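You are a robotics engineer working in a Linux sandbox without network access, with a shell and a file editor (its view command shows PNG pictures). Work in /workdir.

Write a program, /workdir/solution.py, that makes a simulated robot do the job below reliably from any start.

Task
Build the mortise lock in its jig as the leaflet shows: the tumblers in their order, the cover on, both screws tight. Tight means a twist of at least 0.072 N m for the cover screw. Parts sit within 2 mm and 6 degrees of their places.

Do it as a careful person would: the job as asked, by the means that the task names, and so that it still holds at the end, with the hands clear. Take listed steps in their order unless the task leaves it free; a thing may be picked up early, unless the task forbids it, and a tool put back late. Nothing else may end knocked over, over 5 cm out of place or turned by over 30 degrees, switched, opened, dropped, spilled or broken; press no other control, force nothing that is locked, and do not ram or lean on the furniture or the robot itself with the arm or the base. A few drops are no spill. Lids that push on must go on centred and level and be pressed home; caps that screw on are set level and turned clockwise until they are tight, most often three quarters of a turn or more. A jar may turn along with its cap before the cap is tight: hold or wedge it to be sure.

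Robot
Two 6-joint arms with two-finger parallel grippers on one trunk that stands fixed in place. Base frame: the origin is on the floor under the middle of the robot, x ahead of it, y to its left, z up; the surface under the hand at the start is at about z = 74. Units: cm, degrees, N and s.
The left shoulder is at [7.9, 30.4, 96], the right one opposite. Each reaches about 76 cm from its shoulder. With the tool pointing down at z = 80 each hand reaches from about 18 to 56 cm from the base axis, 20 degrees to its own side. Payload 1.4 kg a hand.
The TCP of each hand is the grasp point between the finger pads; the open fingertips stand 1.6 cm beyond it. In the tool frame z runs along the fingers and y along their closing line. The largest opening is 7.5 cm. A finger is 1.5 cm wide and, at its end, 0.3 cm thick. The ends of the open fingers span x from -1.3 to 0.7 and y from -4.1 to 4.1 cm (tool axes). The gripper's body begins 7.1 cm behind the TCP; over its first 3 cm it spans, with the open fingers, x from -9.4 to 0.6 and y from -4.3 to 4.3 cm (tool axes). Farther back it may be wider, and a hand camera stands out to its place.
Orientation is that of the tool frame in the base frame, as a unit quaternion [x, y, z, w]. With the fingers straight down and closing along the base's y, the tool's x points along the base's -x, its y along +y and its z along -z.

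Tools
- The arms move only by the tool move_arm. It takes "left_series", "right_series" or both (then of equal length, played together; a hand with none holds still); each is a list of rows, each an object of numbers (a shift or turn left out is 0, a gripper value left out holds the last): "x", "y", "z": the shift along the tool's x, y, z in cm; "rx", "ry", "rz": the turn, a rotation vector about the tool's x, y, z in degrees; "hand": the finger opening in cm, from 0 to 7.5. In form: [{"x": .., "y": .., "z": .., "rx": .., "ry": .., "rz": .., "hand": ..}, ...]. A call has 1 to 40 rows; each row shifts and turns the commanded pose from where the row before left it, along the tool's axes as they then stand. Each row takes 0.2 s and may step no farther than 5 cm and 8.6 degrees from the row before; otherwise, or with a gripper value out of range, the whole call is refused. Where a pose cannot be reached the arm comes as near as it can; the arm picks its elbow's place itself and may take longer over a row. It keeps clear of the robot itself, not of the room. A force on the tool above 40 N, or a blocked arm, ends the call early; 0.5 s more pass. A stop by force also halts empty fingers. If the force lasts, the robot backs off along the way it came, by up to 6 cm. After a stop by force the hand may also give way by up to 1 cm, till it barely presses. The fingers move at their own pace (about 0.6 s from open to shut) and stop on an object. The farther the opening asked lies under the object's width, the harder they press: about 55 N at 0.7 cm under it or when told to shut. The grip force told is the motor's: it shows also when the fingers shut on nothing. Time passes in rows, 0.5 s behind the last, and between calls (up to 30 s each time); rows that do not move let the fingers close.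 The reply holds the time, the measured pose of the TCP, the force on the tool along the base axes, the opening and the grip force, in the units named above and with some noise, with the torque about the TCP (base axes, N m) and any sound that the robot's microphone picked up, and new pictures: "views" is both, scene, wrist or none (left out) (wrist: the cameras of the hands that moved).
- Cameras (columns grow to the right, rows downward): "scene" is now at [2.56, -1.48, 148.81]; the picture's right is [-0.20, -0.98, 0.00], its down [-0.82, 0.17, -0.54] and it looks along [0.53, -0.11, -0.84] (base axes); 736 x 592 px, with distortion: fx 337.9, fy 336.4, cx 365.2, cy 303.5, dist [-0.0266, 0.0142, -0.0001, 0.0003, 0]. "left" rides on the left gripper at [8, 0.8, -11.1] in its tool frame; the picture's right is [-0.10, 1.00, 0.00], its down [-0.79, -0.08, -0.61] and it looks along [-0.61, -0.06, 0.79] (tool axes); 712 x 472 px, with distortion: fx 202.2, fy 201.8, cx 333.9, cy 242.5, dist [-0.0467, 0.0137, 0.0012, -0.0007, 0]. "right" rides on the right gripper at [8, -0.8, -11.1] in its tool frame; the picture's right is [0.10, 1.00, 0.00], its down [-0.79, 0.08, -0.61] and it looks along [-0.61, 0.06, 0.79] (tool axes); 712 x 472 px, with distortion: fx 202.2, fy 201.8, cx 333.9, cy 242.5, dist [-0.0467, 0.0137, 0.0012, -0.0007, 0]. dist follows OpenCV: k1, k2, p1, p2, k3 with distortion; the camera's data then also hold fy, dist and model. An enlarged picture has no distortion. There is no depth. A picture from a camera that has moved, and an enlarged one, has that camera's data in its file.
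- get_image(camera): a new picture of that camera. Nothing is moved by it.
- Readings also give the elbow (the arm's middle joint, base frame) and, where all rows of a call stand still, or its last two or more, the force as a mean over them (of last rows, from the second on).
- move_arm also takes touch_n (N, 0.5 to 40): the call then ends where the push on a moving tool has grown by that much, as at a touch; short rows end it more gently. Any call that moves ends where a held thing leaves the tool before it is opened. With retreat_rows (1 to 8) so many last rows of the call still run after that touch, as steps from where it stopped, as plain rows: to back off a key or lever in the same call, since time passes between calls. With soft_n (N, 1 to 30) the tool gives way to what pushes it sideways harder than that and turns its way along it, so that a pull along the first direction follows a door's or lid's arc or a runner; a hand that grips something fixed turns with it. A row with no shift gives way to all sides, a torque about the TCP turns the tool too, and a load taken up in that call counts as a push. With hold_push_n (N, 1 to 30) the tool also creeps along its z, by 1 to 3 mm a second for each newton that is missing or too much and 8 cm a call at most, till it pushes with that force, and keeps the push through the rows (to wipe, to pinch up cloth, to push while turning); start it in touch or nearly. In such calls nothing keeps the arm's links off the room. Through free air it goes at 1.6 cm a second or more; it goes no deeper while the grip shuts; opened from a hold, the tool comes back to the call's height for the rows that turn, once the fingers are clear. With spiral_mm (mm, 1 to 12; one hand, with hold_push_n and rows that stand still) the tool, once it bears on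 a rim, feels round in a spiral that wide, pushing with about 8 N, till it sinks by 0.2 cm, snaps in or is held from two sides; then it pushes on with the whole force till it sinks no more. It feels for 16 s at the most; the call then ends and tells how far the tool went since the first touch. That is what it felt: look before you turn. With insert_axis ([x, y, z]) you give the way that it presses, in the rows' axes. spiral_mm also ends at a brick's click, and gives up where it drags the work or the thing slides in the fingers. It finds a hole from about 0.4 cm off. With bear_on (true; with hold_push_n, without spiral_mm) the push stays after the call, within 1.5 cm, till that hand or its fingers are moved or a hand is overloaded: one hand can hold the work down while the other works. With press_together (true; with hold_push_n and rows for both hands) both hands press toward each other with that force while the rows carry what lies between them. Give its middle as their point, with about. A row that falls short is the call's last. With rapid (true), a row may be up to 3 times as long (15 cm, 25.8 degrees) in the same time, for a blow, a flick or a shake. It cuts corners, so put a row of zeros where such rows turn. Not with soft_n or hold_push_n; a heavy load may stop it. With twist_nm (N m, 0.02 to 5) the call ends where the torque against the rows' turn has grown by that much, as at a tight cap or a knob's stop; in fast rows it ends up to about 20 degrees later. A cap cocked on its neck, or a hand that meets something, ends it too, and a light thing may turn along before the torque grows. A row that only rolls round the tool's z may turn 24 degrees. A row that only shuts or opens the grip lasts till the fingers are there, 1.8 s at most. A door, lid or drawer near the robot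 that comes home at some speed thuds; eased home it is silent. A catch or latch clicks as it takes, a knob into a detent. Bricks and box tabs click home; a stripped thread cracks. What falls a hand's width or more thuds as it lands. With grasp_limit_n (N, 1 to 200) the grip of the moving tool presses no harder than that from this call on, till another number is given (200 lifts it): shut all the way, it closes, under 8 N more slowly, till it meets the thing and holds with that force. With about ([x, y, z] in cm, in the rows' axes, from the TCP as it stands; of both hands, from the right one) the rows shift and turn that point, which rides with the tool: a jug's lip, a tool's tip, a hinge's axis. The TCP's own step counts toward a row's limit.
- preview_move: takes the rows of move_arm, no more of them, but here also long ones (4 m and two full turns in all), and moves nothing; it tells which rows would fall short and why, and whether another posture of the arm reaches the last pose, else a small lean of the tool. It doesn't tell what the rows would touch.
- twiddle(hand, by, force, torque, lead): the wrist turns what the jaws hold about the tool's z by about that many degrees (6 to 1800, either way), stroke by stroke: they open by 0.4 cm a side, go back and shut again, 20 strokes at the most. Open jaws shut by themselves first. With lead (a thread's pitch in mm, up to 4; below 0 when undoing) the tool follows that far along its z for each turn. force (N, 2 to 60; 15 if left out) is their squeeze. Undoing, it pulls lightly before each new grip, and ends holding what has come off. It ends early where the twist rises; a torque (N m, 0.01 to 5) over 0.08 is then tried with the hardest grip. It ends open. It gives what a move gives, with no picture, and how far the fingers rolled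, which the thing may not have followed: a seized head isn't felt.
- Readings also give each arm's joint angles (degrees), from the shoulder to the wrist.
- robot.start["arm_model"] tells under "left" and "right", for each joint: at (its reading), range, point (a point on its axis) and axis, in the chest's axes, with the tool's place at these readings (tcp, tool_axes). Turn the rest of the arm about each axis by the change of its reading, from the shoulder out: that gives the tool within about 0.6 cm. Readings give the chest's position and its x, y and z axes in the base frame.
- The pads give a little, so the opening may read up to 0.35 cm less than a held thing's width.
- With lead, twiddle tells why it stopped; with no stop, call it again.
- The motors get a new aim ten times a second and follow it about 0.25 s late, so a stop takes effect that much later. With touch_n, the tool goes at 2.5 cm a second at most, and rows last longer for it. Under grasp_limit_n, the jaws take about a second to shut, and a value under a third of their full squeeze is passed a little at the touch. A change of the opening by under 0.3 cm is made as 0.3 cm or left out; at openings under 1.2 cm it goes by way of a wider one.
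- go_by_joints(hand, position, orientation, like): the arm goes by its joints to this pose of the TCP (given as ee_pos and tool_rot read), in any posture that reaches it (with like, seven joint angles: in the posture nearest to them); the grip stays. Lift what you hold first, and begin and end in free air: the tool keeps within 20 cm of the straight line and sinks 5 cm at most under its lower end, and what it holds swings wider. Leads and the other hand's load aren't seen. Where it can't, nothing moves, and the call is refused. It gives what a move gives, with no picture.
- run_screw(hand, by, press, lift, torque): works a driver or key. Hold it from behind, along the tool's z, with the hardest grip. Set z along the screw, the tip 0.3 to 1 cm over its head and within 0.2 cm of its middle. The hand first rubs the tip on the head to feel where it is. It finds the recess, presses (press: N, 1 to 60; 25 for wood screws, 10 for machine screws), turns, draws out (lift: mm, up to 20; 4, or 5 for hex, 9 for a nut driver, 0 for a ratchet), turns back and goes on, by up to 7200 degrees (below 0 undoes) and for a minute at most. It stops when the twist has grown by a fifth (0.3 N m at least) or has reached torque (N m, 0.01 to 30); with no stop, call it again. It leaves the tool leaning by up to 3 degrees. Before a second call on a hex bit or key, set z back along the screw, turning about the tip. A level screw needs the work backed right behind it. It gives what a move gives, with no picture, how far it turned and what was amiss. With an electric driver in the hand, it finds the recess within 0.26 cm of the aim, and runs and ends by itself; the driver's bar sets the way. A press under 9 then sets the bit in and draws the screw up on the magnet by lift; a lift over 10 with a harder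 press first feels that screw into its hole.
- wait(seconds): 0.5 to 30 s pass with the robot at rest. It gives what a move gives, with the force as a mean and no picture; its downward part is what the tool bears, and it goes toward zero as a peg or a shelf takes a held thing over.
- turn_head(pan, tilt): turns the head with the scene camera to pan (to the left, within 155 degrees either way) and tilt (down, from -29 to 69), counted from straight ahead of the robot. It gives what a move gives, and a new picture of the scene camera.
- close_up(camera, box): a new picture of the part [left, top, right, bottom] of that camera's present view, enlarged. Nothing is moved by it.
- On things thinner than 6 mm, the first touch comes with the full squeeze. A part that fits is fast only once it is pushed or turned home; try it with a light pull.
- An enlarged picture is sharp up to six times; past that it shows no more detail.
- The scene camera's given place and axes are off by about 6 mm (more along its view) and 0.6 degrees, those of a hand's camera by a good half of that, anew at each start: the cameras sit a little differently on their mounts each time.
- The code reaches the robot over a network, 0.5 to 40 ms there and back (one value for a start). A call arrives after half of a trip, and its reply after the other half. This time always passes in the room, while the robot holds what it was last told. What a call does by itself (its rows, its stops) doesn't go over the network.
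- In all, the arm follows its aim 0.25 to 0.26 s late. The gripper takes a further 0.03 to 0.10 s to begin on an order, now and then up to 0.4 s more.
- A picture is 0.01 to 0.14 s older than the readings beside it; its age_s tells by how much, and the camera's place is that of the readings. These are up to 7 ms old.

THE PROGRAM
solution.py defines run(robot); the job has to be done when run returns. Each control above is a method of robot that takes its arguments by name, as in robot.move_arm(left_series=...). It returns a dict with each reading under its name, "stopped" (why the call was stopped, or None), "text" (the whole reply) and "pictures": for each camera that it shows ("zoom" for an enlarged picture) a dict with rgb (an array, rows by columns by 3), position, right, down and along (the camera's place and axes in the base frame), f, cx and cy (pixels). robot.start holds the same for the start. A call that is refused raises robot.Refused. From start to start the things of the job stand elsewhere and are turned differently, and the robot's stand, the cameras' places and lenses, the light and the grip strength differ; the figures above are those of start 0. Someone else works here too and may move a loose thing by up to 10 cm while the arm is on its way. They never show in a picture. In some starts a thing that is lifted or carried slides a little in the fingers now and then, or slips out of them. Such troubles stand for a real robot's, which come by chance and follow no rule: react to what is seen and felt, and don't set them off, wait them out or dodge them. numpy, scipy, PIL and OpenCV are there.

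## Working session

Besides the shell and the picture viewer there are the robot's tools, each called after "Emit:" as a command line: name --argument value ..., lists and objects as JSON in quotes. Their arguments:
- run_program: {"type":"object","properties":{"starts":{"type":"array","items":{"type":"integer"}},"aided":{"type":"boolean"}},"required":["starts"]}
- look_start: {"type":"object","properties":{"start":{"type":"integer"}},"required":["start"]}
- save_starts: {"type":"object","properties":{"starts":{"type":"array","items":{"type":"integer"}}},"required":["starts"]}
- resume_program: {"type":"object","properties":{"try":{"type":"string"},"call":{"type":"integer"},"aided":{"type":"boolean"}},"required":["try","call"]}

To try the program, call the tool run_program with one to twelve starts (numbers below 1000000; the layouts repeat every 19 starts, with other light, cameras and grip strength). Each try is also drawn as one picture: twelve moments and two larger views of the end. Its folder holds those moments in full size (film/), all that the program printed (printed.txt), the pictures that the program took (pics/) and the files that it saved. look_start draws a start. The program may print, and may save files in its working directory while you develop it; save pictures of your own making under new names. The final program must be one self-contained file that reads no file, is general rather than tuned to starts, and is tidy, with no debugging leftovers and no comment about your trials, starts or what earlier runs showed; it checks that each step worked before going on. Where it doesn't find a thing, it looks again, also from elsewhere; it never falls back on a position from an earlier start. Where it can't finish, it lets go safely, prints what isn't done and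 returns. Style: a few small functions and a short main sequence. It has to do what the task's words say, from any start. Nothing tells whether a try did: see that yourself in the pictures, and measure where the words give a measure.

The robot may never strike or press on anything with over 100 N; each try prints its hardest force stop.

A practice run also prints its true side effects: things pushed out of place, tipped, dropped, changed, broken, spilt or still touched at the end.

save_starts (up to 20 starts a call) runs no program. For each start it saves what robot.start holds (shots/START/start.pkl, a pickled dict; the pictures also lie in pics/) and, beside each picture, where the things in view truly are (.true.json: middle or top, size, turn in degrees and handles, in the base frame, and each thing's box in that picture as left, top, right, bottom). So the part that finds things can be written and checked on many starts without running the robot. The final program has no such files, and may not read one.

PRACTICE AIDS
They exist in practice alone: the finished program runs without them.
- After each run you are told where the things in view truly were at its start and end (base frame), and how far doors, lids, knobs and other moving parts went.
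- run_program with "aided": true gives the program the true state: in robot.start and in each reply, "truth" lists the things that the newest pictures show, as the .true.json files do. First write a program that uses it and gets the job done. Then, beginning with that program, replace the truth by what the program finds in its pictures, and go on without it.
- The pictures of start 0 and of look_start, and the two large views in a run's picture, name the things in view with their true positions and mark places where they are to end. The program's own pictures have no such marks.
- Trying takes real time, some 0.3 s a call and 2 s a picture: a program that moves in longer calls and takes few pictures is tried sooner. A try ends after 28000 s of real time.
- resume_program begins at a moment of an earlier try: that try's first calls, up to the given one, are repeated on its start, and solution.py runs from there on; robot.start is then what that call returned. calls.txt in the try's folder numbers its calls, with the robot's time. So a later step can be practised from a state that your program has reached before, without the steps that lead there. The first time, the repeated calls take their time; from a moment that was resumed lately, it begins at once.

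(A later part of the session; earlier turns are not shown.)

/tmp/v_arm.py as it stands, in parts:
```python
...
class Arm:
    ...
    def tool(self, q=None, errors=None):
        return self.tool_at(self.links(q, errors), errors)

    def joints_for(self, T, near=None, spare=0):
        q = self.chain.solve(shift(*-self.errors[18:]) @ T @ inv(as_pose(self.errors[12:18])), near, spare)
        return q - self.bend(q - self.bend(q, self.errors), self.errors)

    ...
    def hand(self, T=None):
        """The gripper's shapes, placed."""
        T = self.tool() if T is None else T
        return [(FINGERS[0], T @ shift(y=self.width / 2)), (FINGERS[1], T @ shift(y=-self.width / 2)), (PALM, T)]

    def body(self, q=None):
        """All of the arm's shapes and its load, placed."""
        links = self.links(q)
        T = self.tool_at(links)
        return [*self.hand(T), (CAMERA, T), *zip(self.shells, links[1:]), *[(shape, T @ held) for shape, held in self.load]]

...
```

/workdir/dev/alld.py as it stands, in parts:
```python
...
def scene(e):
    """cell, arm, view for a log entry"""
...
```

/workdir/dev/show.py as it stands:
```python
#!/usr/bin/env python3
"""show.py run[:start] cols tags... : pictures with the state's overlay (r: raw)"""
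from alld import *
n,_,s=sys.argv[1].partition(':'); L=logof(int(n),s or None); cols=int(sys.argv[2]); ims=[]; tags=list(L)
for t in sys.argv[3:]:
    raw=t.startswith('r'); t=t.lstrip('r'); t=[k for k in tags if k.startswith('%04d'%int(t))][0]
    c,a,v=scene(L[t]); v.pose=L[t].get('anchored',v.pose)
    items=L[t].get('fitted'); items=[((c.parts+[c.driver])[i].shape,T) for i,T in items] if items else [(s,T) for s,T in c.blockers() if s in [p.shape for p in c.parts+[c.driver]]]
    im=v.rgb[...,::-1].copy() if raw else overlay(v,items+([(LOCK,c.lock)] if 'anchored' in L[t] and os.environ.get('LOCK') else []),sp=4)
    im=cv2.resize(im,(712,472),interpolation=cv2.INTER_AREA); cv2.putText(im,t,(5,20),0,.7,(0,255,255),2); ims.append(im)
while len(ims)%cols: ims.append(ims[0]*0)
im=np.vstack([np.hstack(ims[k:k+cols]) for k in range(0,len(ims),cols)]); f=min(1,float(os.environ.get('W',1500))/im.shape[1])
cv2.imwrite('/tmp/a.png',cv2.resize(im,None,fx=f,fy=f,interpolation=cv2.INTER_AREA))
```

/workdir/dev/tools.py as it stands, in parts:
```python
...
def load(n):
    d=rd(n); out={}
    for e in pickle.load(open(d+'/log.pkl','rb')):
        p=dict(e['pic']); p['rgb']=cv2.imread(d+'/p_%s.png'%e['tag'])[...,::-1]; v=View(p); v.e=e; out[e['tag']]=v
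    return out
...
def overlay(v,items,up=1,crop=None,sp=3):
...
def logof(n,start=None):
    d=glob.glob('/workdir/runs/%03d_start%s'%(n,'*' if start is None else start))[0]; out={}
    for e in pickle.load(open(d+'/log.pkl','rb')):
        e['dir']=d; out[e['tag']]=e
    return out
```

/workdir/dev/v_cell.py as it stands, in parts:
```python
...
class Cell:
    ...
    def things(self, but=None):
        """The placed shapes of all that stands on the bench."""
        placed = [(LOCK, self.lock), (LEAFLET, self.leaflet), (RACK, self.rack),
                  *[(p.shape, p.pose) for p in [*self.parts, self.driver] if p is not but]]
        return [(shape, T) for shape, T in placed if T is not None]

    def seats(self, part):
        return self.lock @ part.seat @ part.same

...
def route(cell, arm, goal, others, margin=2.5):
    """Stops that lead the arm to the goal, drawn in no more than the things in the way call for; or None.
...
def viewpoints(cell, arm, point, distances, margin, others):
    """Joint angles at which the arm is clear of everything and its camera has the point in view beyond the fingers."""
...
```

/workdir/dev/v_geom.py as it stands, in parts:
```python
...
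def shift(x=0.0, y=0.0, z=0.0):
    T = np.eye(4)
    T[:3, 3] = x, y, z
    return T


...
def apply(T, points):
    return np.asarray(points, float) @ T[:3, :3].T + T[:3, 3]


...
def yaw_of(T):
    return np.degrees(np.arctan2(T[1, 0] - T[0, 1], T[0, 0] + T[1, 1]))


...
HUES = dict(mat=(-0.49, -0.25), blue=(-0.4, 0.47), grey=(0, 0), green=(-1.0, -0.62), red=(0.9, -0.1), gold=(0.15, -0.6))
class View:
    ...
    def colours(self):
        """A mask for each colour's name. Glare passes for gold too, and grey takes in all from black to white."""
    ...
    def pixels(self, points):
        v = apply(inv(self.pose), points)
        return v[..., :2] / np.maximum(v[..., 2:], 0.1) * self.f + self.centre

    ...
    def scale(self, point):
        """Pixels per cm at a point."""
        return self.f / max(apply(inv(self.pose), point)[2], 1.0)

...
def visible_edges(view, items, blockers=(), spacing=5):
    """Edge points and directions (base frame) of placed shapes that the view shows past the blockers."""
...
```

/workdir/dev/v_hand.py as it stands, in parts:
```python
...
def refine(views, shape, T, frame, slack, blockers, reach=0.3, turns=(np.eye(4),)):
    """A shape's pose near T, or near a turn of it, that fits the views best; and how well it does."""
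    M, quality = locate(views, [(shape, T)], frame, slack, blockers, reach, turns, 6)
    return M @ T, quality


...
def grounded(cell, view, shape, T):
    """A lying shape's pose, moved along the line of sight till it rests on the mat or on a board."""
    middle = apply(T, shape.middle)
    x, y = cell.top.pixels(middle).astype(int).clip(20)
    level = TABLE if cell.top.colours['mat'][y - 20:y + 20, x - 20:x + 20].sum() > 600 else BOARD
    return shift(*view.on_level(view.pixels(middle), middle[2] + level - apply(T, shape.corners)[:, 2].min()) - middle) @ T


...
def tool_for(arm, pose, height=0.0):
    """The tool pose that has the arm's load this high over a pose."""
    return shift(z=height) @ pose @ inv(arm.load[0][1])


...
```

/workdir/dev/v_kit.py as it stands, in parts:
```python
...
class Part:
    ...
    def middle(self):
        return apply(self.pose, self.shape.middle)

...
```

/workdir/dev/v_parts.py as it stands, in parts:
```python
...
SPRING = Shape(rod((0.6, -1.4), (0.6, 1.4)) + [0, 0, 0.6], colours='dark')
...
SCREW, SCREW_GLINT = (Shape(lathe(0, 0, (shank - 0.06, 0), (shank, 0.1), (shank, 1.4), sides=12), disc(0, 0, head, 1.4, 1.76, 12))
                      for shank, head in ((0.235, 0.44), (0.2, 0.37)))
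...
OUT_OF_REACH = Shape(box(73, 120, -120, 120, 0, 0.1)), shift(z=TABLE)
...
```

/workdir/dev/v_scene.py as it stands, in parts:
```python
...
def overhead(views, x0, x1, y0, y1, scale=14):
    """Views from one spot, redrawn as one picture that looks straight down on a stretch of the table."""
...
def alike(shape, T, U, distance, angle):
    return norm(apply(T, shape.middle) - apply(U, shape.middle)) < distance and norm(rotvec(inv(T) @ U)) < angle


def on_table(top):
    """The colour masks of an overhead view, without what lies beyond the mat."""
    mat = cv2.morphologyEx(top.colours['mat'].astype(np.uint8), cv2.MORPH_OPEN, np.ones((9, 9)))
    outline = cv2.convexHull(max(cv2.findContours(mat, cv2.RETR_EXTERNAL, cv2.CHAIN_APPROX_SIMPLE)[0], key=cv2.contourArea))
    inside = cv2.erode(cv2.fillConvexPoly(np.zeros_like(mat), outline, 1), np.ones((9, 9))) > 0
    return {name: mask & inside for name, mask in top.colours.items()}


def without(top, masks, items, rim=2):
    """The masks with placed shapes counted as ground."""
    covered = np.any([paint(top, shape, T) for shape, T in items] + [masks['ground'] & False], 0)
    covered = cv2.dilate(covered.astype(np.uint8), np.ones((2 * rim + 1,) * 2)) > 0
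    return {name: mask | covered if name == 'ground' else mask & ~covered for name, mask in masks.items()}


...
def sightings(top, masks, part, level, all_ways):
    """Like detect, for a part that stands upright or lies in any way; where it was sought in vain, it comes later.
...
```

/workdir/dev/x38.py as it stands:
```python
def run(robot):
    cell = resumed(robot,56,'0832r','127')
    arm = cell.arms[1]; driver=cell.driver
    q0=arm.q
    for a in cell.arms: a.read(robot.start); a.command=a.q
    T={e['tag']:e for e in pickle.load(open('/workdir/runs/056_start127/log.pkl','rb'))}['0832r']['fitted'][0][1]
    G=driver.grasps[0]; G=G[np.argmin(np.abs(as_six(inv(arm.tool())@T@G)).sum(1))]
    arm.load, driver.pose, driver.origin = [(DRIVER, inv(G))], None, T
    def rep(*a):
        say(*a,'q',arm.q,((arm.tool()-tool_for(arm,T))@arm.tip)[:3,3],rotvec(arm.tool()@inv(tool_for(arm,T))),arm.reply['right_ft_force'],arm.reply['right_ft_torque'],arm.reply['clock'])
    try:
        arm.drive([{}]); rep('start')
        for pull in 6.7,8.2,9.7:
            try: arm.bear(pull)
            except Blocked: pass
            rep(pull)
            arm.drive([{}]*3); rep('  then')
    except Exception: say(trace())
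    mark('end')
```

```bash
cd /workdir/dev; F="^left_\|^right_\|^right j\|^chest\|^head\|BLOCKED\|settle\| lock [01]\|seated\|noted"; ./lg 071_start222 "$F" | sed -n '/===== latch/,/===== spring/p' | cut -c1-200 | head -90
```

```text
108 ===== latch
108 choose_move latch left w .69 pick h-13 t37 place h0 t42 e58
110 guesses ['1.42', '1.08', '0.81', '0.69', '0.56']
110 refine 0110l q .83 [.06 -.03 -.04 -.24 -.1 .04]
110 spot latch True [60.87 12.79 74.41] yaw -16 down [.02 -. -1. ]
110 choose_move latch left w .69 pick h-16 t35 place h0 t36 e47
112 guesses ['1.52', '0.70', '0.62', '0.61', '0.54']
112 refine 0112l q .88 [-.04 .01 -.07 .78 1.85 -.14]
112 spot latch True [60.92 12.31 74.44] yaw -16 down [.01 -. -1. ]
115 at grasp [-.17 -.01 -.05]
116 grip 0 .61 33.7
118 refine 0118l q .85 [.08 -.01 -. .16 -.1 -.13]
119 post_observer:1752 < put_in:1868 < deliver:2096 < shift_part:2113 < fit_part:2134 < persist:2157 Setback('the right camera finds no place to watch from')
120 grip 0 .61 33.7
121 post_observer:1752 < put_in:1868 < deliver:2096 < shift_part:2106 < fit_part:2134 < persist:2157 Setback('the right camera finds no place to watch from')
122 grip 0 .61 33.7
127 grip 1.61 1.6 .1
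128 choose_move latch left w .69 pick h-20 t36 place h0 t36 e47
130 guesses ['1.64', '0.73', '0.64', '0.64', '0.53']
130 refine 0130l q .87 [.01 -.01 -.01 -.06 -.01 .01]
130 spot latch True [57.04 35.92 74.43] yaw -20 down [.02 -. -1. ]
130 choose_move latch left w .69 pick h-20 t35 place h0 t36 e47
138 at grasp [-.06 -.03 -.03]
139 grip 0 .61 30.8
141 refine 0141l q .85 [-.02 .03 -.01 .19 -.24 -.39]
142 post_observer:1752 < put_in:1868 < deliver:2096 < shift_part:2113 < fit_part:2134 < persist:2157 Setback('the right camera finds no place to watch from')
143 grip 0 .61 30.9
144 post_observer:1752 < put_in:1868 < deliver:2096 < shift_part:2106 < fit_part:2134 < persist:2157 Setback('the right camera finds no place to watch from')
145 grip 0 .61 31.0
150 grip 1.61 1.62 .0
151 choose_move latch left w .69 pick h-0 t36 place h0 t36 e47
153 guesses ['1.62', '1.45', '0.62', '0.61', '0.54']
153 refine 0153l q .88 [.02 -. -.02 .11 -.05 -.01]
153 refine 0153l q .88 [.02 -. -.02 .15 -.06 -.01]
153 spot latch True [53.8 35.87 74.4 ] yaw 0 down [.01 -.01 -1. ]
153 choose_move latch left w .69 pick h0 t35 place h0 t36 e47
156 at grasp [-.12 .03 -.01]
157 grip 0 .59 46.3
159 refine 0159l q .86 [.11 .02 -. .02 -.5 -.03]
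160 post_observer:1752 < put_in:1868 < deliver:2096 < shift_part:2113 < fit_part:2134 < persist:2157 Setback('the right camera finds no place to watch from')
161 grip 0 .61 28.9
162 post_observer:1752 < put_in:1868 < deliver:2096 < shift_part:2106 < fit_part:2134 < persist:2157 Setback('the right camera finds no place to watch from')
163 grip 0 .61 28.6
168 grip 1.61 1.62 .0
169 choose_move latch left w .69 pick h-0 t36 place h0 t36 e47
171 guesses ['1.62', '0.71', '0.66', '0.60', '0.57']
171 refine 0171l q .87 [.02 -. -.02 .09 -.07 -.01]
171 spot latch True [50.9 35.94 74.4 ] yaw -0 down [.01 -. -1. ]
171 choose_move latch left w .69 pick h-0 t35 place h0 t36 e47
173 at grasp [.07 .04 .04]
174 grip 0 .59 46.5
176 refine 0176l q .85 [-.06 .01 . .38 -.47 .15]
177 STOPPED move_arm stopped in row 5 (left hand): the held thing left the tool; the commanded pose is now the measured one
left joints allow a turn about the tool's z of: [110.0, -120.0]
ch
177 follow:722 < glide:741 < travel:1281 < put_in:1866 < deliver:2096 < shift_part:2113 < fit_part:2134 < persist:2157 Blocked('the left arm was stopped: stopped in row 5 (left hand): the held thing l
178 grip 0 .0 1.7
192 choose_move latch left w .69 pick h54 t37 place h0 t42 e58
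194 guesses ['1.51', '1.42', '0.99', '0.96', '0.74']
194 refine 0194l q .86 [-.05 -.07 -.03 -1.71 1.04 .05]
194 refine 0194l q .67 [ .37 .5 -.17 -16.55 12.34 .18]
194 spot latch True [55.82 35.43 74.72] yaw 54 down [.07 -.02 -1. ]
194 choose_move latch left w .69 pick h54 t38 place h0 t42 e58
198 at grasp [.03 -.03 .08]
199 grip 0 .61 30.3
201 refine 0201l q .78 [.01 .05 -.12 -.05 .03 -.72]
203 post_observer h50 t45 [-3. -30. 24.] own [-13. 1. 5.]
205 refine 0204l,0205r q .85 [-.03 . -.05 .01 -3.42 .21]
213 refine 0212l,0213r q .61 [-.09 -.02 -.09 -.26 2.62 -.27]
221 refine 0220l,0221r q .80 [.21 .01 .11 -.06 -.1 .45]
224 refine 0223l,0224r q .79 [-. .01 .02 -.17 .72 -.41]
226 grip 1.21 1.21 .0
229 refine 0228l,0229r q .84 [.12 -.03 .06 .28 .27 .22]
229 ===== spring
```

```bash
cd /workdir/dev; ./show.py 71:210 3 181 r182 r183 r185 r202 r257 r263 r267 r241; cat > /tmp/c4.py <<'E'
import sys,glob,pickle; sys.path.insert(0,'/workdir/dev')
from alld import *
import alld; alld.say=lambda *a:0
L=logof(71,'222'); c,a,v=scene(L['0118l']); p=c.parts[2]; seat=c.seats(p)[0]; print(c.lock[:3,3],yaw_of(c.lock),c.rack[:3,3],c.leaflet[:3,3])
high, low = (a.joints_for(tool_for(a, seat, p.entry + h), spare=3) for h in (2.5, 0.3)); a.q=high
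marks = p.shape.corners[np.linspace(0, len(p.shape.corners) - 1, 12).astype(int)]; marks=np.vstack([apply(shift(z=h) @ seat, marks) for h in (0.1, p.entry + 0.3)])
o=a.other; point=marks.mean(0); print(point,o.q)
for ds in (17, 21, 26, 32, 39),(17,19,21,23,26,29,32,35,39,45):
  opt=viewpoints(c,o,point,ds,1.0,a.body(low)+a.body()); print(len(opt), len(viewpoints(c,o,point,ds,1.0,[])))
  for g in opt: print(g.round(),((o.tool(g)@o.eye)[:3,3]-point).round(), route(c,o,g,a.body()) is not None, route(c,o,g,a.body(),1.0) is not None)
E
python3 /tmp/c4.py
```

```text
[ 54.951 -10.371  75.045] 0.29238750611481096 [ 70.633 -35.54   80.997] [69.841 -5.05  73.954]
[52.993 -4.71  76.673] [  1.903  64.939  35.042  71.662  75.83  111.447]
43 765
[ 21.  -0. 115.  36. 105.  27.] [-27. -16.  23.] False True
[ 32. -15. 142.  14. 118.  32.] [-32. -15.  17.] False True
[  8.   9. 105.  33.  90.  -2.] [-20. -24.  23.] False True
[ 14.  -3. 114.  21.  93.   2.] [-21. -21.  25.] False True
[  8.  -8. 138.   2.  89.  -2.] [-25. -25.  17.] False True
[ 15. -23. 148.  -7.  95.   2.] [-27. -22.  17.] False True
[ 16.   7. 155. -44.  96.   3.] [-23. -21.   7.] False True
[  8. -11. 166. -37.  89.  -2.] [-28. -25.   8.] False True
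[  3.  26.  82.  41.  77. -24.] [-11. -29.  23.] False True
[  4.  12.  98.  26.  73. -19.] [-13. -27.  25.] False True
[ -3.  11. 117.   9.  68. -25.] [-15. -32.  17.] False True
[ -4.  -4. 132.  -7.  62. -19.] [-18. -30.  17.] False True
[  1.  18. 138. -35.  66. -16.] [-15. -28.   7.] False True
[-10.  10. 142. -28.  56. -24.] [-18. -34.   8.] False True
[  8.  -6. 132.  14.  62. -33.] [-22. -27.  18.] False True
[  1.  34.  65.  45.  58. -39.] [ -3. -30.  25.] False True
[ -5.  35.  82.  31.  55. -46.] [ -3. -35.  17.] False True
[  4. -16. 140.   3.  52. -28.] [-22. -27.  18.] False True
[  8.  10. 149. -34.  55. -25.] [-19. -25.   7.] False True
[ -4.  -3. 156. -21.  46. -35.] [-24. -30.   8.] False True
[ -9.  20. 101.  13.  43. -40.] [ -6. -34.  17.] False True
[ -4.  33. 109. -11.  46. -35.] [ -4. -31.   7.] False True
[-13.  32. 105.   1.  40. -45.] [ -5. -38.   8.] False True
[ 23. -18. 149.  11.  60. -37.] [-28. -23.  14.] False True
[  7.  15.  86.  51.  51. -55.] [-10. -27.  26.] False True
[ -3.  17. 104.  39.  48. -66.] [-11. -33.  18.] False True
[ 12. -25. 152.   8.  44. -39.] [-27. -24.  15.] False True
[ 18.   8. 158. -36.  47. -33.] [-24. -21.   4.] False True
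[  8. -10. 169. -21.  41. -43.] [-29. -26.   5.] False True
[ -8.  11. 109.  36.  33. -66.] [-12. -33.  18.] False True
[ -3.  25. 121.   4.  35. -58.] [-10. -30.   7.] False True
[-14.  23. 117.  26.  31. -77.] [-12. -36.   8.] False True
[ -7.  57.  37.  61.  33. -65.] [  6. -34.  17.] False True
[ -3.  57.  62.  30.  35. -58.] [  6. -31.   7.] False True
[ 16.   0. 117.  51.  62. -72.] [-18. -27.  22.] False True
[  9.   0. 111.  57.  46. -78.] [-17. -27.  22.] False True
[ -0.   5. 127.  46.  45. -91.] [-18. -32.  14.] False True
[ -5.  47.  55.  78.  45. -96.] [  1. -35.  18.] False True
[  3.  13. 120.  39.  30. -84.] [-14. -26.  12.] False True
[  -8.   10.  117.   64.   31. -106.] [-17. -32.  15.] False True
[ -0.  23. 127.  27.  30. -91.] [-15. -28.   4.] False True
[ -5.  52.  70.  62.  30. -99.] [  1. -31.   7.] False True
[   3.   19.   95.   73.   61. -109.] [ -8. -31.  22.] False True
112 1479
[ 4.  2. 97. 78. 75. 94.] [-20. -10.  39.] True True
[ 1. 32. 76. 74. 76. 70.] [-12. -13.  30.] True True
[ 63.  -3. 123.  62. 135.  94.] [-41.  -3.  19.] False True
[10. 13. 82. 68. 96. 19.] [-23. -19.  33.] False True
[ 18.   8.  80.  62. 104.  24.] [-23. -16.  35.] False True
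[ 21.  -0. 115.  36. 105.  27.] [-27. -16.  23.] False True
[ 19. -12. 117.  45. 104.  25.] [-31. -18.  27.] False True
[ 31. -17. 116.  42. 118.  31.] [-32. -15.  29.] False True
[ 32. -15. 142.  14. 118.  32.] [-32. -15.  17.] False True
[ 34. -31. 145.  28. 120.  34.] [-37. -17.  19.] False True
[ 53. -32. 141.  31. 141.  45.] [-38. -14.  20.] False True
[ 42.  -3. 158. -24. 133.  32.] [-32. -13.   8.] False True
[ 4. 31. 56. 75. 89. -6.] [-15. -26.  33.] False True
[ 9. 20. 66. 62. 90. -1.] [-16. -23.  35.] False True
[  8.   9. 105.  33.  90.  -2.] [-20. -24.  23.] False True
[  3.   1. 106.  40.  87.  -7.] [-23. -28.  27.] False True
[ 14.  -3. 114.  21.  93.   2.] [-21. -21.  25.] False True
[  8. -12. 113.  31.  90.  -2.] [-25. -25.  29.] False True
[ 12.   1. 134.  -3.  92.   1.] [-23. -22.  15.] False True
[  8.  -8. 138.   2.  89.  -2.] [-25. -25.  17.] False True
[ -0. -20. 141.  12.  83.  -8.] [-29. -29.  19.] False True
[ 19. -12. 145. -15.  98.   4.] [-24. -20.  16.] False True
[ 15. -23. 148.  -7.  95.   2.] [-27. -22.  17.] False True
[  8. -39. 149.   8.  89.  -2.] [-31. -26.  20.] False True
[ 16.   7. 155. -44.  96.   3.] [-23. -21.   7.] False True
[ 13.  -0. 160. -42.  93.   1.] [-25. -23.   8.] False True
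[  8. -11. 166. -37.  89.  -2.] [-28. -25.   8.] False True
[  3.  26.  82.  41.  77. -24.] [-11. -29.  23.] False True
[ -3.  23.  79.  50.  75. -30.] [-12. -34.  27.] False True
[ 29. -31. 144.  20.  90.  -1.] [-34. -21.  20.] False True
[  4.  12.  98.  26.  73. -19.] [-13. -27.  25.] False True
[ -3.   7.  94.  36.  68. -25.] [-15. -32.  29.] False True
[  2.  16. 116.   4.  71. -21.] [-14. -29.  15.] False True
[ -3.  11. 117.   9.  68. -25.] [-15. -32.  17.] False True
[-12.   6. 116.  18.  62. -33.] [-17. -37.  19.] False True
[ 33. -44. 149.  13.  93.   1.] [-35. -20.  21.] False True
[  2.   2. 132. -13.  67. -15.] [-16. -27.  16.] False True
[ -4.  -4. 132.  -7.  62. -19.] [-18. -30.  17.] False True
[-14. -10. 130.   5.  54. -26.] [-20. -35.  20.] False True
[  1.  18. 138. -35.  66. -16.] [-15. -28.   7.] False True
[ -4.  14. 140. -33.  62. -19.] [-16. -30.   8.] False True
[-10.  10. 142. -28.  56. -24.] [-18. -34.   8.] False True
[-22.   5. 143. -17.  48. -33.] [-21. -39.  10.] False True
[ 61. -26. 151.   8.  98.   7.] [-39. -14.  16.] False True
[ 11.  -8. 104.  43.  64. -30.] [-21. -26.  30.] False True
[  8.  -6. 132.  14.  62. -33.] [-22. -27.  18.] False True
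[ -1. -15. 132.  28.  57. -42.] [-25. -32.  20.] False True
[  1.  34.  65.  45.  58. -39.] [ -3. -30.  25.] False True
[ -5.  36.  51.  59.  55. -45.] [ -3. -35.  29.] False True
[ -1.  35.  85.  24.  57. -41.] [ -3. -32.  15.] False True
[ -5.  35.  82.  31.  55. -46.] [ -3. -35.  17.] False True
[-12.  35.  74.  43.  52. -53.] [ -4. -41.  19.] False True
[ 59. -43. 157.   4.  98.   4.] [-39. -16.  17.] False True
[ 10.  -8. 139.  -7.  56. -24.] [-20. -24.  16.] False True
[  4. -16. 140.   3.  52. -28.] [-22. -27.  18.] False True
[ -6. -25. 138.  21.  44. -37.] [-26. -31.  21.] False True
[  8.  10. 149. -34.  55. -25.] [-19. -25.   7.] False True
[  3.   4. 153. -30.  52. -28.] [-21. -27.   7.] False True
[ -4.  -3. 156. -21.  46. -35.] [-24. -30.   8.] False True
[-18. -12. 157.  -0.  37. -51.] [-27. -35.   9.] False True
[ -4.  22. 104.   5.  46. -34.] [ -6. -31.  16.] False True
[ -9.  20. 101.  13.  43. -40.] [ -6. -34.  17.] False True
[-16.  21.  93.  28.  38. -49.] [ -7. -40.  20.] False True
[ -4.  33. 109. -11.  46. -35.] [ -4. -31.   7.] False True
[ -8.  32. 108.  -7.  44. -39.] [ -5. -34.   8.] False True
[-13.  32. 105.   1.  40. -45.] [ -5. -38.   8.] False True
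[-21.  33.  98.  15.  36. -55.] [ -6. -43.  10.] False True
[  4.  20.  75.  69.  63. -63.] [-10. -32.  30.] False True
[ 27. -26. 127.  40.  62. -34.] [-29. -23.  26.] False True
[ 23. -18. 149.  11.  60. -37.] [-28. -23.  14.] False True
[ 17. -35. 152.  28.  56. -43.] [-32. -27.  16.] False True
[  7.  15.  86.  51.  51. -55.] [-10. -27.  26.] False True
[  0.  14.  78.  65.  49. -63.] [-11. -31.  30.] False True
[  3.  19. 106.  31.  50. -60.] [-10. -30.  16.] False True
[ -3.  17. 104.  39.  48. -66.] [-11. -33.  18.] False True
[-11.  15. 100.  54.  46. -78.] [-13. -38.  20.] False True
[ 17. -14. 150.  -4.  47. -34.] [-24. -22.  13.] False True
[ 12. -25. 152.   8.  44. -39.] [-27. -24.  15.] False True
[  2. -38. 150.  33.  37. -52.] [-31. -28.  17.] False True
[ 18.   8. 158. -36.  47. -33.] [-24. -21.   4.] False True
[ 14.   1. 163. -32.  45. -37.] [-26. -23.   5.] False True
[  8. -10. 169. -21.  41. -43.] [-29. -26.   5.] False True
[ -2.  13. 112.  23.  35. -57.] [-11. -29.  16.] False True
[ -8.  11. 109.  36.  33. -66.] [-12. -33.  18.] False True
[-16.  12. 100.  58.  30. -83.] [-14. -38.  21.] False True
[ -3.  25. 121.   4.  35. -58.] [-10. -30.   7.] False True
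[ -7.  23. 120.  12.  33. -65.] [-11. -33.   7.] False True
[-14.  23. 117.  26.  31. -77.] [-12. -36.   8.] False True
[-23.  25. 110.  47.  30. -96.] [-14. -42.   9.] False True
[ -3.  50.  55.  45.  34. -59.] [  5. -31.  16.] False True
[ -7.  57.  37.  61.  33. -65.] [  6. -34.  17.] False True
[ -3.  57.  62.  30.  35. -58.] [  6. -31.   7.] False True
[ -6.  60.  53.  40.  33. -63.] [  7. -33.   8.] False True
[ 16.   0. 117.  51.  62. -72.] [-18. -27.  22.] False True
[  9.  -8. 117.  63.  61. -80.] [-21. -31.  25.] False True
[  9.   0. 111.  57.  46. -78.] [-17. -27.  22.] False True
[  1.  -4. 108.  73.  45. -89.] [-20. -31.  26.] False True
[  6.   9. 126.  36.  46. -82.] [-16. -28.  13.] False True
[ -0.   5. 127.  46.  45. -91.] [-18. -32.  14.] False True
[ -12.    1.  125.   62.   46. -107.] [-21. -36.  16.] False True
[ -0.  45.  64.  68.  45. -90.] [  1. -31.  16.] False True
[ -5.  47.  55.  78.  45. -96.] [  1. -35.  18.] False True
[  3.  13. 120.  39.  30. -84.] [-14. -26.  12.] False True
[ -2.  11. 119.  49.  30. -93.] [-15. -29.  13.] False True
[  -8.   10.  117.   64.   31. -106.] [-17. -32.  15.] False True
[  4.  24. 126.  18.  31. -81.] [-14. -25.   4.] False True
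[ -0.  23. 127.  27.  30. -91.] [-15. -28.   4.] False True
[  -6.   22.  127.   37.   31. -101.] [-16. -31.   5.] False True
[ -4.  45.  60.  78.  30. -98.] [  0. -31.  16.] False True
[ -5.  52.  70.  62.  30. -99.] [  1. -31.   7.] False True
[  -8.   55.   64.   71.   31. -106.] [  1. -34.   7.] False True
[   3.   19.   95.   73.   61. -109.] [ -8. -31.  22.] False True
```

View /tmp/a.png

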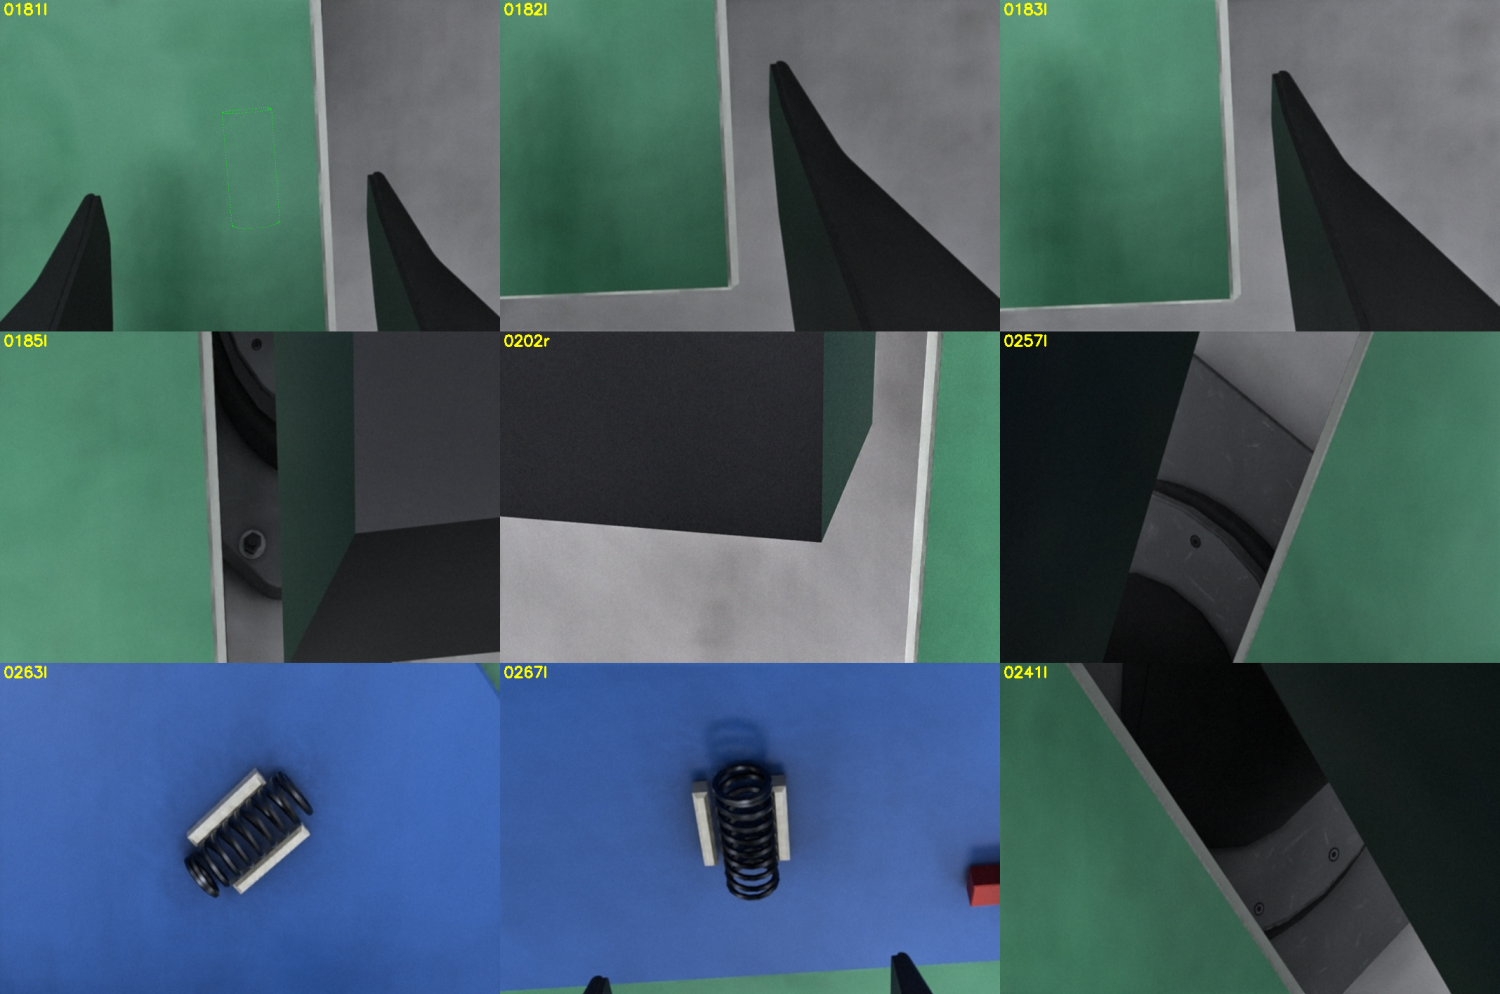

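```bash
cd /workdir/dev; cat > /tmp/c5.py <<'E'
import sys,glob,pickle; sys.path.insert(0,'/workdir/dev')
from alld import *
import alld; alld.say=lambda *a:0
L=logof(71,'210'); print([t for t in L if 'top' in t])
c,a,top=scene(L['0013top']); c2,_,_=scene(L['spring']); print([(p.name,p.middle.round(1)) for p in c2.parts if p.pose is not None])
im=overlay(top,[(p.shape,p.pose) for p in c2.parts if p.pose is not None and not p.done],sp=2)
m=on_table(top); k=np.any([m[n] for n in HUES],0); im[~k]//=2
g=top.rgb[...,::-1].copy(); g[m['dark']]=(0,0,255)
cv2.imwrite('/tmp/a.png',cv2.resize(np.vstack([im[350:],g[350:]]),None,fx=.75,fy=.75,interpolation=cv2.INTER_AREA))
c2.top=top; p=c2.parts[3]
free=without(top,m,[(s,T) for s,T in c2.things(but=p)]+[OUT_OF_REACH],8)
for s,T in sightings(top,free,p,p.level,False): print(round(s,2),apply(T,SPRING.middle))
E
python3 /tmp/c5.py; ./lg 071_start210 "^left_\|^right_\|^right j\|^chest\|^head" | head -20 | cut -c1-150
```

```text
['0013top', '0075top', '0199top', '0220top', '0559top', '0682top', '0776top']
[('switch', array([ 39.3, -13.3,  75.8])), ('motor', array([37.7, -3.7, 75.8])), ('latch', array([38.1, -0.1, 75.8])), ('spring', array([17.9, 47.4, 74.9])), ('follower', array([20.8, 16.1, 76.5])), ('cam', array([40.1, 25.2, 74.9])), ('rocker', array([27.3, 35.7, 74.9])), ('deadbolt', array([ 38.8, -28.8,  75. ])), ('brass tumbler', array([ 28.9, -32.5,  75.6])), ('black tumbler', array([ 28.9, -38. ,  75.6])), ('steel tumbler', array([ 28.8, -26.9,  75.5])), ('cover', array([ 42.3, -53.6,  74.8])), ('left screw', array([ 29.3, -42.7,  74.6])), ('right screw', array([ 44.9, -24.5,  74.6]))]
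1.38 [ 24.715 -26.322  74.851]
1.37 [ 24.704 -26.31   74.857]
1.32 [ 18.33  -50.05   74.862]
1.3 [17.934 47.41  74.857]
1.28 [ 18.322 -50.065  74.85 ]
1.23 [17.929 47.488 74.859]
13 stock steel tumbler 1.09
13 stock follower 1.19
13 stock switch 1.25
15 eye [.64 -.1 -.27 .38 .13 -.19]
16 lock 0016l q .81 [.14 -.86 .58 -.49 -.2 -1.07]
18 lock 0018l q .72 [-.29 .08 -.26 .45 -.89 -.46]
20 lock 0020l q .82 [.19 -.12 .18 .01 -.93 .11]
23 lock 0023l q .78 [.22 .31 -.32 .19 -.41 .48]
26 lock 0026l q .79 [.05 .04 .08 .17 -.16 .01]
29 lock 0029l q .77 [.14 .02 .04 -.37 .34 .58]
31 lock 0031l q .81 [-.08 .03 .19 -.11 -.34 -.32]
34 eye [.11 .02 -.26 .02 .26 -.45]
35 lock 0035r q .83 [1.38 .8 .98 2.57 -5.4 .96]
37 lock 0037r q .82 [-.42 .2 -.22 -.11 .15 .4 ]
39 lock 0039r q .85 [.46 -.24 .03 -.49 -.37 -.39]
42 lock 0042r q .80 [-.6 -.09 .09 .15 .05 .3 ]
44 lock 0044r q .84 [.04 -.29 -.2 -.08 .41 -.18]
47 lock 0047r q .83 [.19 -.53 .01 -.63 .25 -.43]
49 lock 0049r q .83 [-.26 -.14 -.02 -.32 -.32 .26]
49 ===== uncover
```

View /tmp/a.png

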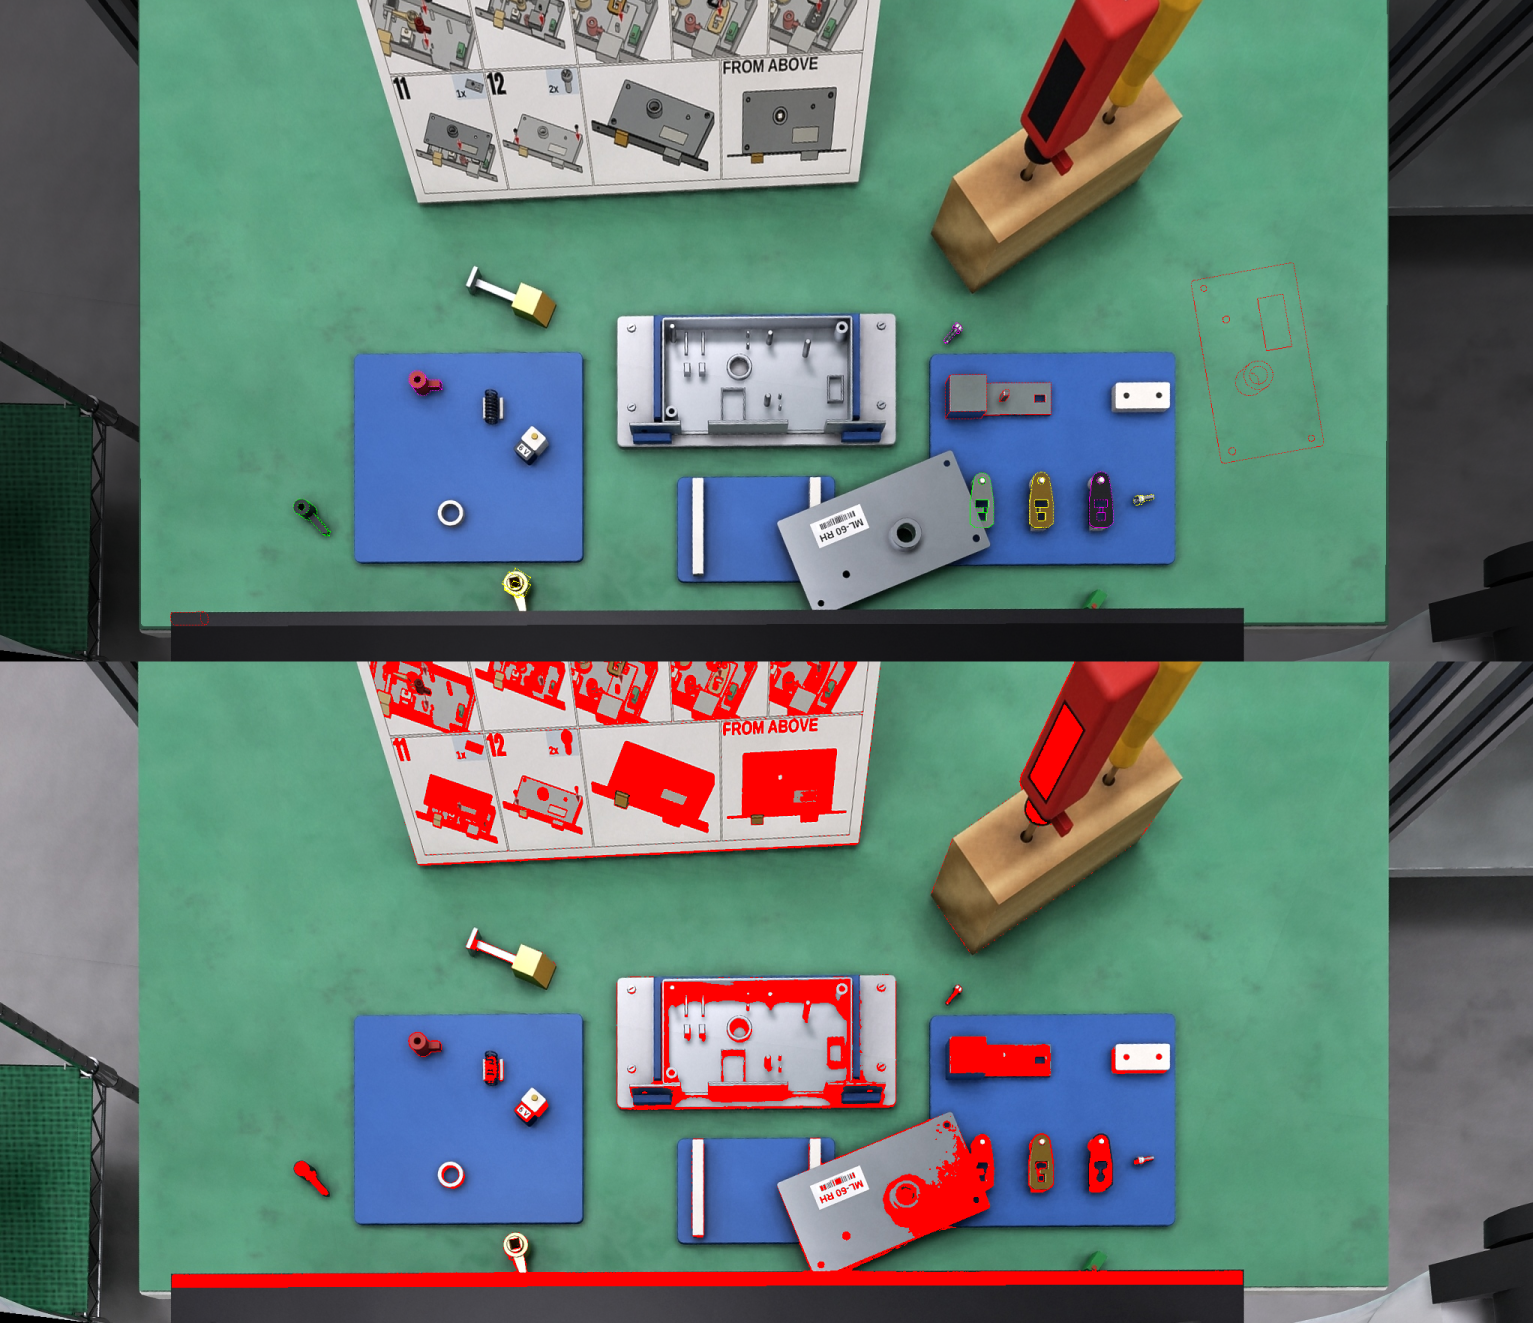

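```bash
cd /workdir/dev; cat > /tmp/c6.py <<'E'
import sys,glob,pickle; sys.path.insert(0,'/workdir/dev')
from alld import *
import alld; alld.say=lambda *a:0
half=int(sys.argv[1])
rows=[r for r in pickle.load(open('/tmp/screwviews.pkl','rb')) if r[2]<4]
tex=pickle.load(open('/tmp/tex.pkl','rb'))
false=np.array([t[0]<-0.205 and not (t[2].endswith('68:133') and t[3]=='1099r') or t[3]=='0592l' for t in tex])
rows=[r for r,f in zip(rows,false) if not f]; n=len(rows)//2; rows=rows[n:] if half else rows[:n]
out=[];Ls={}
for d,tag,r in rows:
    if d not in Ls: Ls={d:{e['tag']:dict(e,dir=d) for e in pickle.load(open(d+'/log.pkl','rb'))}}
    e=Ls[d][tag]; c,a,v=scene(e); c.top=scene(Ls[d]['0013top'])[2] if '0013top' in Ls[d] else scene([x for t,x in Ls[d].items() if t.endswith('top')][0])[2]
    p=[s for s in c.screws if not s.done][0]
    point=e['point']; (x,y,_),rr=point,5.5
    top = overhead([v], x - rr, x + rr, y - rr, y + rr, 35)
    masks = {name: mask & top.rgb.any(2) for name, mask in top.colours.items()}
    masks = without(top, masks, [*a.hand()[:2],*c.rests])
    found=sightings(top,masks,p,p.level,False); res=[]
    for s,T in found[:5]:
        T=grounded(c,v,SCREW,T); U,q=refine([v],SCREW_GLINT,T,shift(*apply(T,SCREW.middle)),(1, 1, 0.02, 0.5, 0.5, 10),a.hand())
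        res.append((s,q,len(visible_edges(v,[(SCREW_GLINT,U)],a.hand())[0]),U))
    out.append((d,tag,res))
pickle.dump(out,open('/tmp/cand%d.pkl'%half,'wb'))
E
time ./p2 /tmp/c6.py; cat > /tmp/c7.py <<'E'
import sys,glob,pickle; sys.path.insert(0,'/workdir/dev')
from alld import *
out=sum([pickle.load(open('/tmp/cand%d.pkl'%h,'rb')) for h in (0,1)],[]); ims=[]; Ls={}
for d,tag,res in out:
    if not res: print('none',d,tag); continue
    k=np.argmax([(q-.45)*n if s>res[0][0]-.2 else -99 for s,q,n,U in res]); 
    if not alike(SCREW,res[0][3],res[k][3],.2,8) or '220' in d:
        if d not in Ls: Ls={d:{e['tag']:dict(e,dir=d) for e in pickle.load(open(d+'/log.pkl','rb'))}}
        v=scene(Ls[d][tag])[2]; T=res[0][3]; m=apply(T,SCREW.middle)
        print(d[-12:],tag,k,' | '.join('%.2f q%.2f y%.0f'%(s,q,yaw_of(U)) for s,q,n,U in res))
        p=v.pixels(m); s=v.scale(m); M=np.array([[60/s,0,90-p[0]*60/s],[0,60/s,90-p[1]*60/s]]); v.rgb=cv2.warpAffine(v.rgb,M,(180,180)); v.centre=v.centre*60/s+M[:,2]; v.f*=60/s; v.size=np.array([180,180])
        im=overlay(v,[(SCREW_GLINT,T),(SCREW_GLINT,res[k][3])],sp=2); cv2.putText(im,d[-3:]+' '+tag,(2,12),0,.45,(0,255,255),1); ims.append(im)
while len(ims)%8: ims.append(ims[0]*0)
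cv2.imwrite('/tmp/a.png',np.vstack([np.hstack(ims[k:k+8]) for k in range(0,len(ims),8)]))
E
python3 /tmp/c7.py
```

```text
068_start133 1099r 1 1.10 q0.60 y-137 | 1.08 q0.60 y44 | 0.84 q0.54 y59 | 0.80 q0.51 y-155 | 0.70 q0.42 y14
068_start144 0573r 1 1.29 q0.71 y-134 | 1.24 q0.72 y116 | 1.10 q0.73 y121 | 1.00 q0.59 y84 | 0.94 q0.62 y-114
068_start144 0615l 1 1.18 q0.53 y-20 | 1.08 q0.58 y-158 | 0.91 q0.37 y57 | 0.88 q0.35 y-95 | 0.86 q0.37 y102
069_start162 1180r 1 1.41 q0.52 y-4 | 1.22 q0.56 y-175 | 0.84 q0.38 y-159 | 0.78 q0.42 y117 | 0.78 q0.36 y151
070_start192 0665r 2 1.29 q0.56 y75 | 1.25 q0.57 y107 | 1.24 q0.64 y-165 | 1.13 q0.50 y-123 | 1.11 q0.50 y-112
070_start192 0667r 1 1.18 q0.50 y55 | 1.12 q0.61 y-137 | 1.06 q0.43 y-85 | 1.05 q0.47 y-21 | 1.03 q0.46 y108
070_start192 0679r 2 1.13 q0.46 y-137 | 1.10 q0.47 y57 | 1.07 q0.48 y-46 | 0.98 q0.43 y159 | 0.95 q0.34 y107
070_start198 0588r 1 1.29 q0.53 y176 | 1.27 q0.56 y3 | 1.02 q0.49 y156 | 0.96 q0.60 y-162 | 0.89 q0.47 y-148
070_start204 0529r 2 1.34 q0.59 y-109 | 1.32 q0.62 y-133 | 1.28 q0.64 y65 | 1.24 q0.64 y-108 | 1.16 q0.57 y56
070_start205 0540r 1 1.34 q0.50 y138 | 1.16 q0.58 y132 | 1.13 q0.43 y168 | 1.08 q0.44 y-47 | 1.06 q0.43 y-74
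071_start211 0526r 1 1.41 q0.61 y-63 | 1.23 q0.71 y-150 | 1.12 q0.42 y-35 | 1.03 q0.60 y-69 | 0.99 q0.43 y155
071_start220 0485r 0 1.55 q0.71 y-96 | 1.25 q0.53 y90 | 1.01 q0.54 y42 | 0.98 q0.47 y-120 | 0.98 q0.38 y-80
071_start220 0517r 0 1.36 q0.75 y116 | 1.21 q0.64 y-115 | 1.15 q0.58 y-150 | 1.12 q0.51 y149 | 0.96 q0.52 y-88
071_start220 0531r 1 1.27 q0.68 y-151 | 1.20 q0.72 y115 | 1.02 q0.59 y152 | 1.02 q0.58 y-121 | 0.92 q0.44 y84
071_start220 0543r 1 1.12 q0.70 y-159 | 0.92 q0.68 y47 | 0.80 q0.42 y167 | 0.74 q0.44 y77 | 0.73 q0.42 y127
071_start220 0545r 1 1.20 q0.61 y-153 | 1.18 q0.70 y47 | 0.99 q0.58 y-164 | 0.91 q0.47 y23 | 0.89 q0.49 y66
071_start220 0547r 0 1.28 q0.72 y42 | 1.11 q0.67 y180 | 1.03 q0.64 y-156 | 0.94 q0.49 y78 | 0.91 q0.43 y10
071_start220 0549r 1 1.23 q0.59 y-150 | 1.16 q0.63 y49 | 0.99 q0.52 y-167 | 0.88 q0.42 y12 | 0.85 q0.47 y64
071_start220 0565r 0 1.33 q0.70 y46 | 1.20 q0.65 y-171 | 1.02 q0.60 y171 | 1.00 q0.50 y72 | 0.95 q0.44 y8
071_start220 0580r 0 1.12 q0.66 y49 | 1.02 q0.61 y-153 | 0.96 q0.56 y-167 | 0.89 q0.63 y49 | 0.89 q0.43 y10
071_start220 0582r 0 1.03 q0.64 y44 | 1.02 q0.58 y-157 | 1.02 q0.69 y178 | 0.92 q0.49 y87 | 0.88 q0.46 y7
071_start220 0597r 1 1.22 q0.60 y-154 | 1.10 q0.66 y49 | 1.06 q0.57 y-169 | 0.89 q0.63 y50 | 0.89 q0.42 y5
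071_start220 0599r 1 1.22 q0.62 y-170 | 1.13 q0.69 y44 | 1.02 q0.65 y-179 | 0.96 q0.50 y76 | 0.91 q0.48 y15
071_start220 0601r 0 1.35 q0.74 y46 | 1.23 q0.58 y-155 | 0.94 q0.44 y22 | 0.88 q0.45 y67 | 0.84 q0.40 y-15
071_start220 0603r 1 1.19 q0.61 y-165 | 1.04 q0.70 y50 | 1.04 q0.67 y179 | 0.96 q0.58 y63 | 0.92 q0.45 y17
071_start220 0615r 0 1.31 q0.70 y48 | 1.23 q0.63 y-157 | 1.02 q0.59 y-171 | 0.96 q0.55 y27 | 0.90 q0.65 y49
071_start220 0617r 0 1.21 q0.65 y43 | 0.97 q0.55 y-147 | 0.97 q0.63 y-179 | 0.88 q0.50 y88 | 0.85 q0.45 y12
071_start220 0632r 0 1.31 q0.67 y36 | 1.22 q0.67 y-120 | 1.00 q0.52 y-97 | 0.91 q0.47 y82 | 0.90 q0.51 y23
071_start220 0634r 0 1.41 q0.60 y42 | 1.16 q0.55 y-139 | 0.92 q0.45 y-0 | 0.82 q0.45 y137 | 0.81 q0.41 y-76
071_start220 0636r 0 1.27 q0.57 y40 | 1.13 q0.58 y-131 | 0.91 q0.48 y-115 | 0.85 q0.44 y-172 | 0.84 q0.43 y69
071_start220 0656r 0 1.52 q0.64 y-110 | 1.18 q0.54 y81 | 0.85 q0.26 y-88 | 0.85 q0.11 y-132 | 0.84 q0.21 y95
071_start224 0619r 1 1.42 q0.59 y132 | 1.25 q0.59 y100 | 1.15 q0.56 y145 | 1.14 q0.53 y-94 | 1.12 q0.48 y-48
real	1m12.655s
user	2m14.794s
sys	0m6.120s
```

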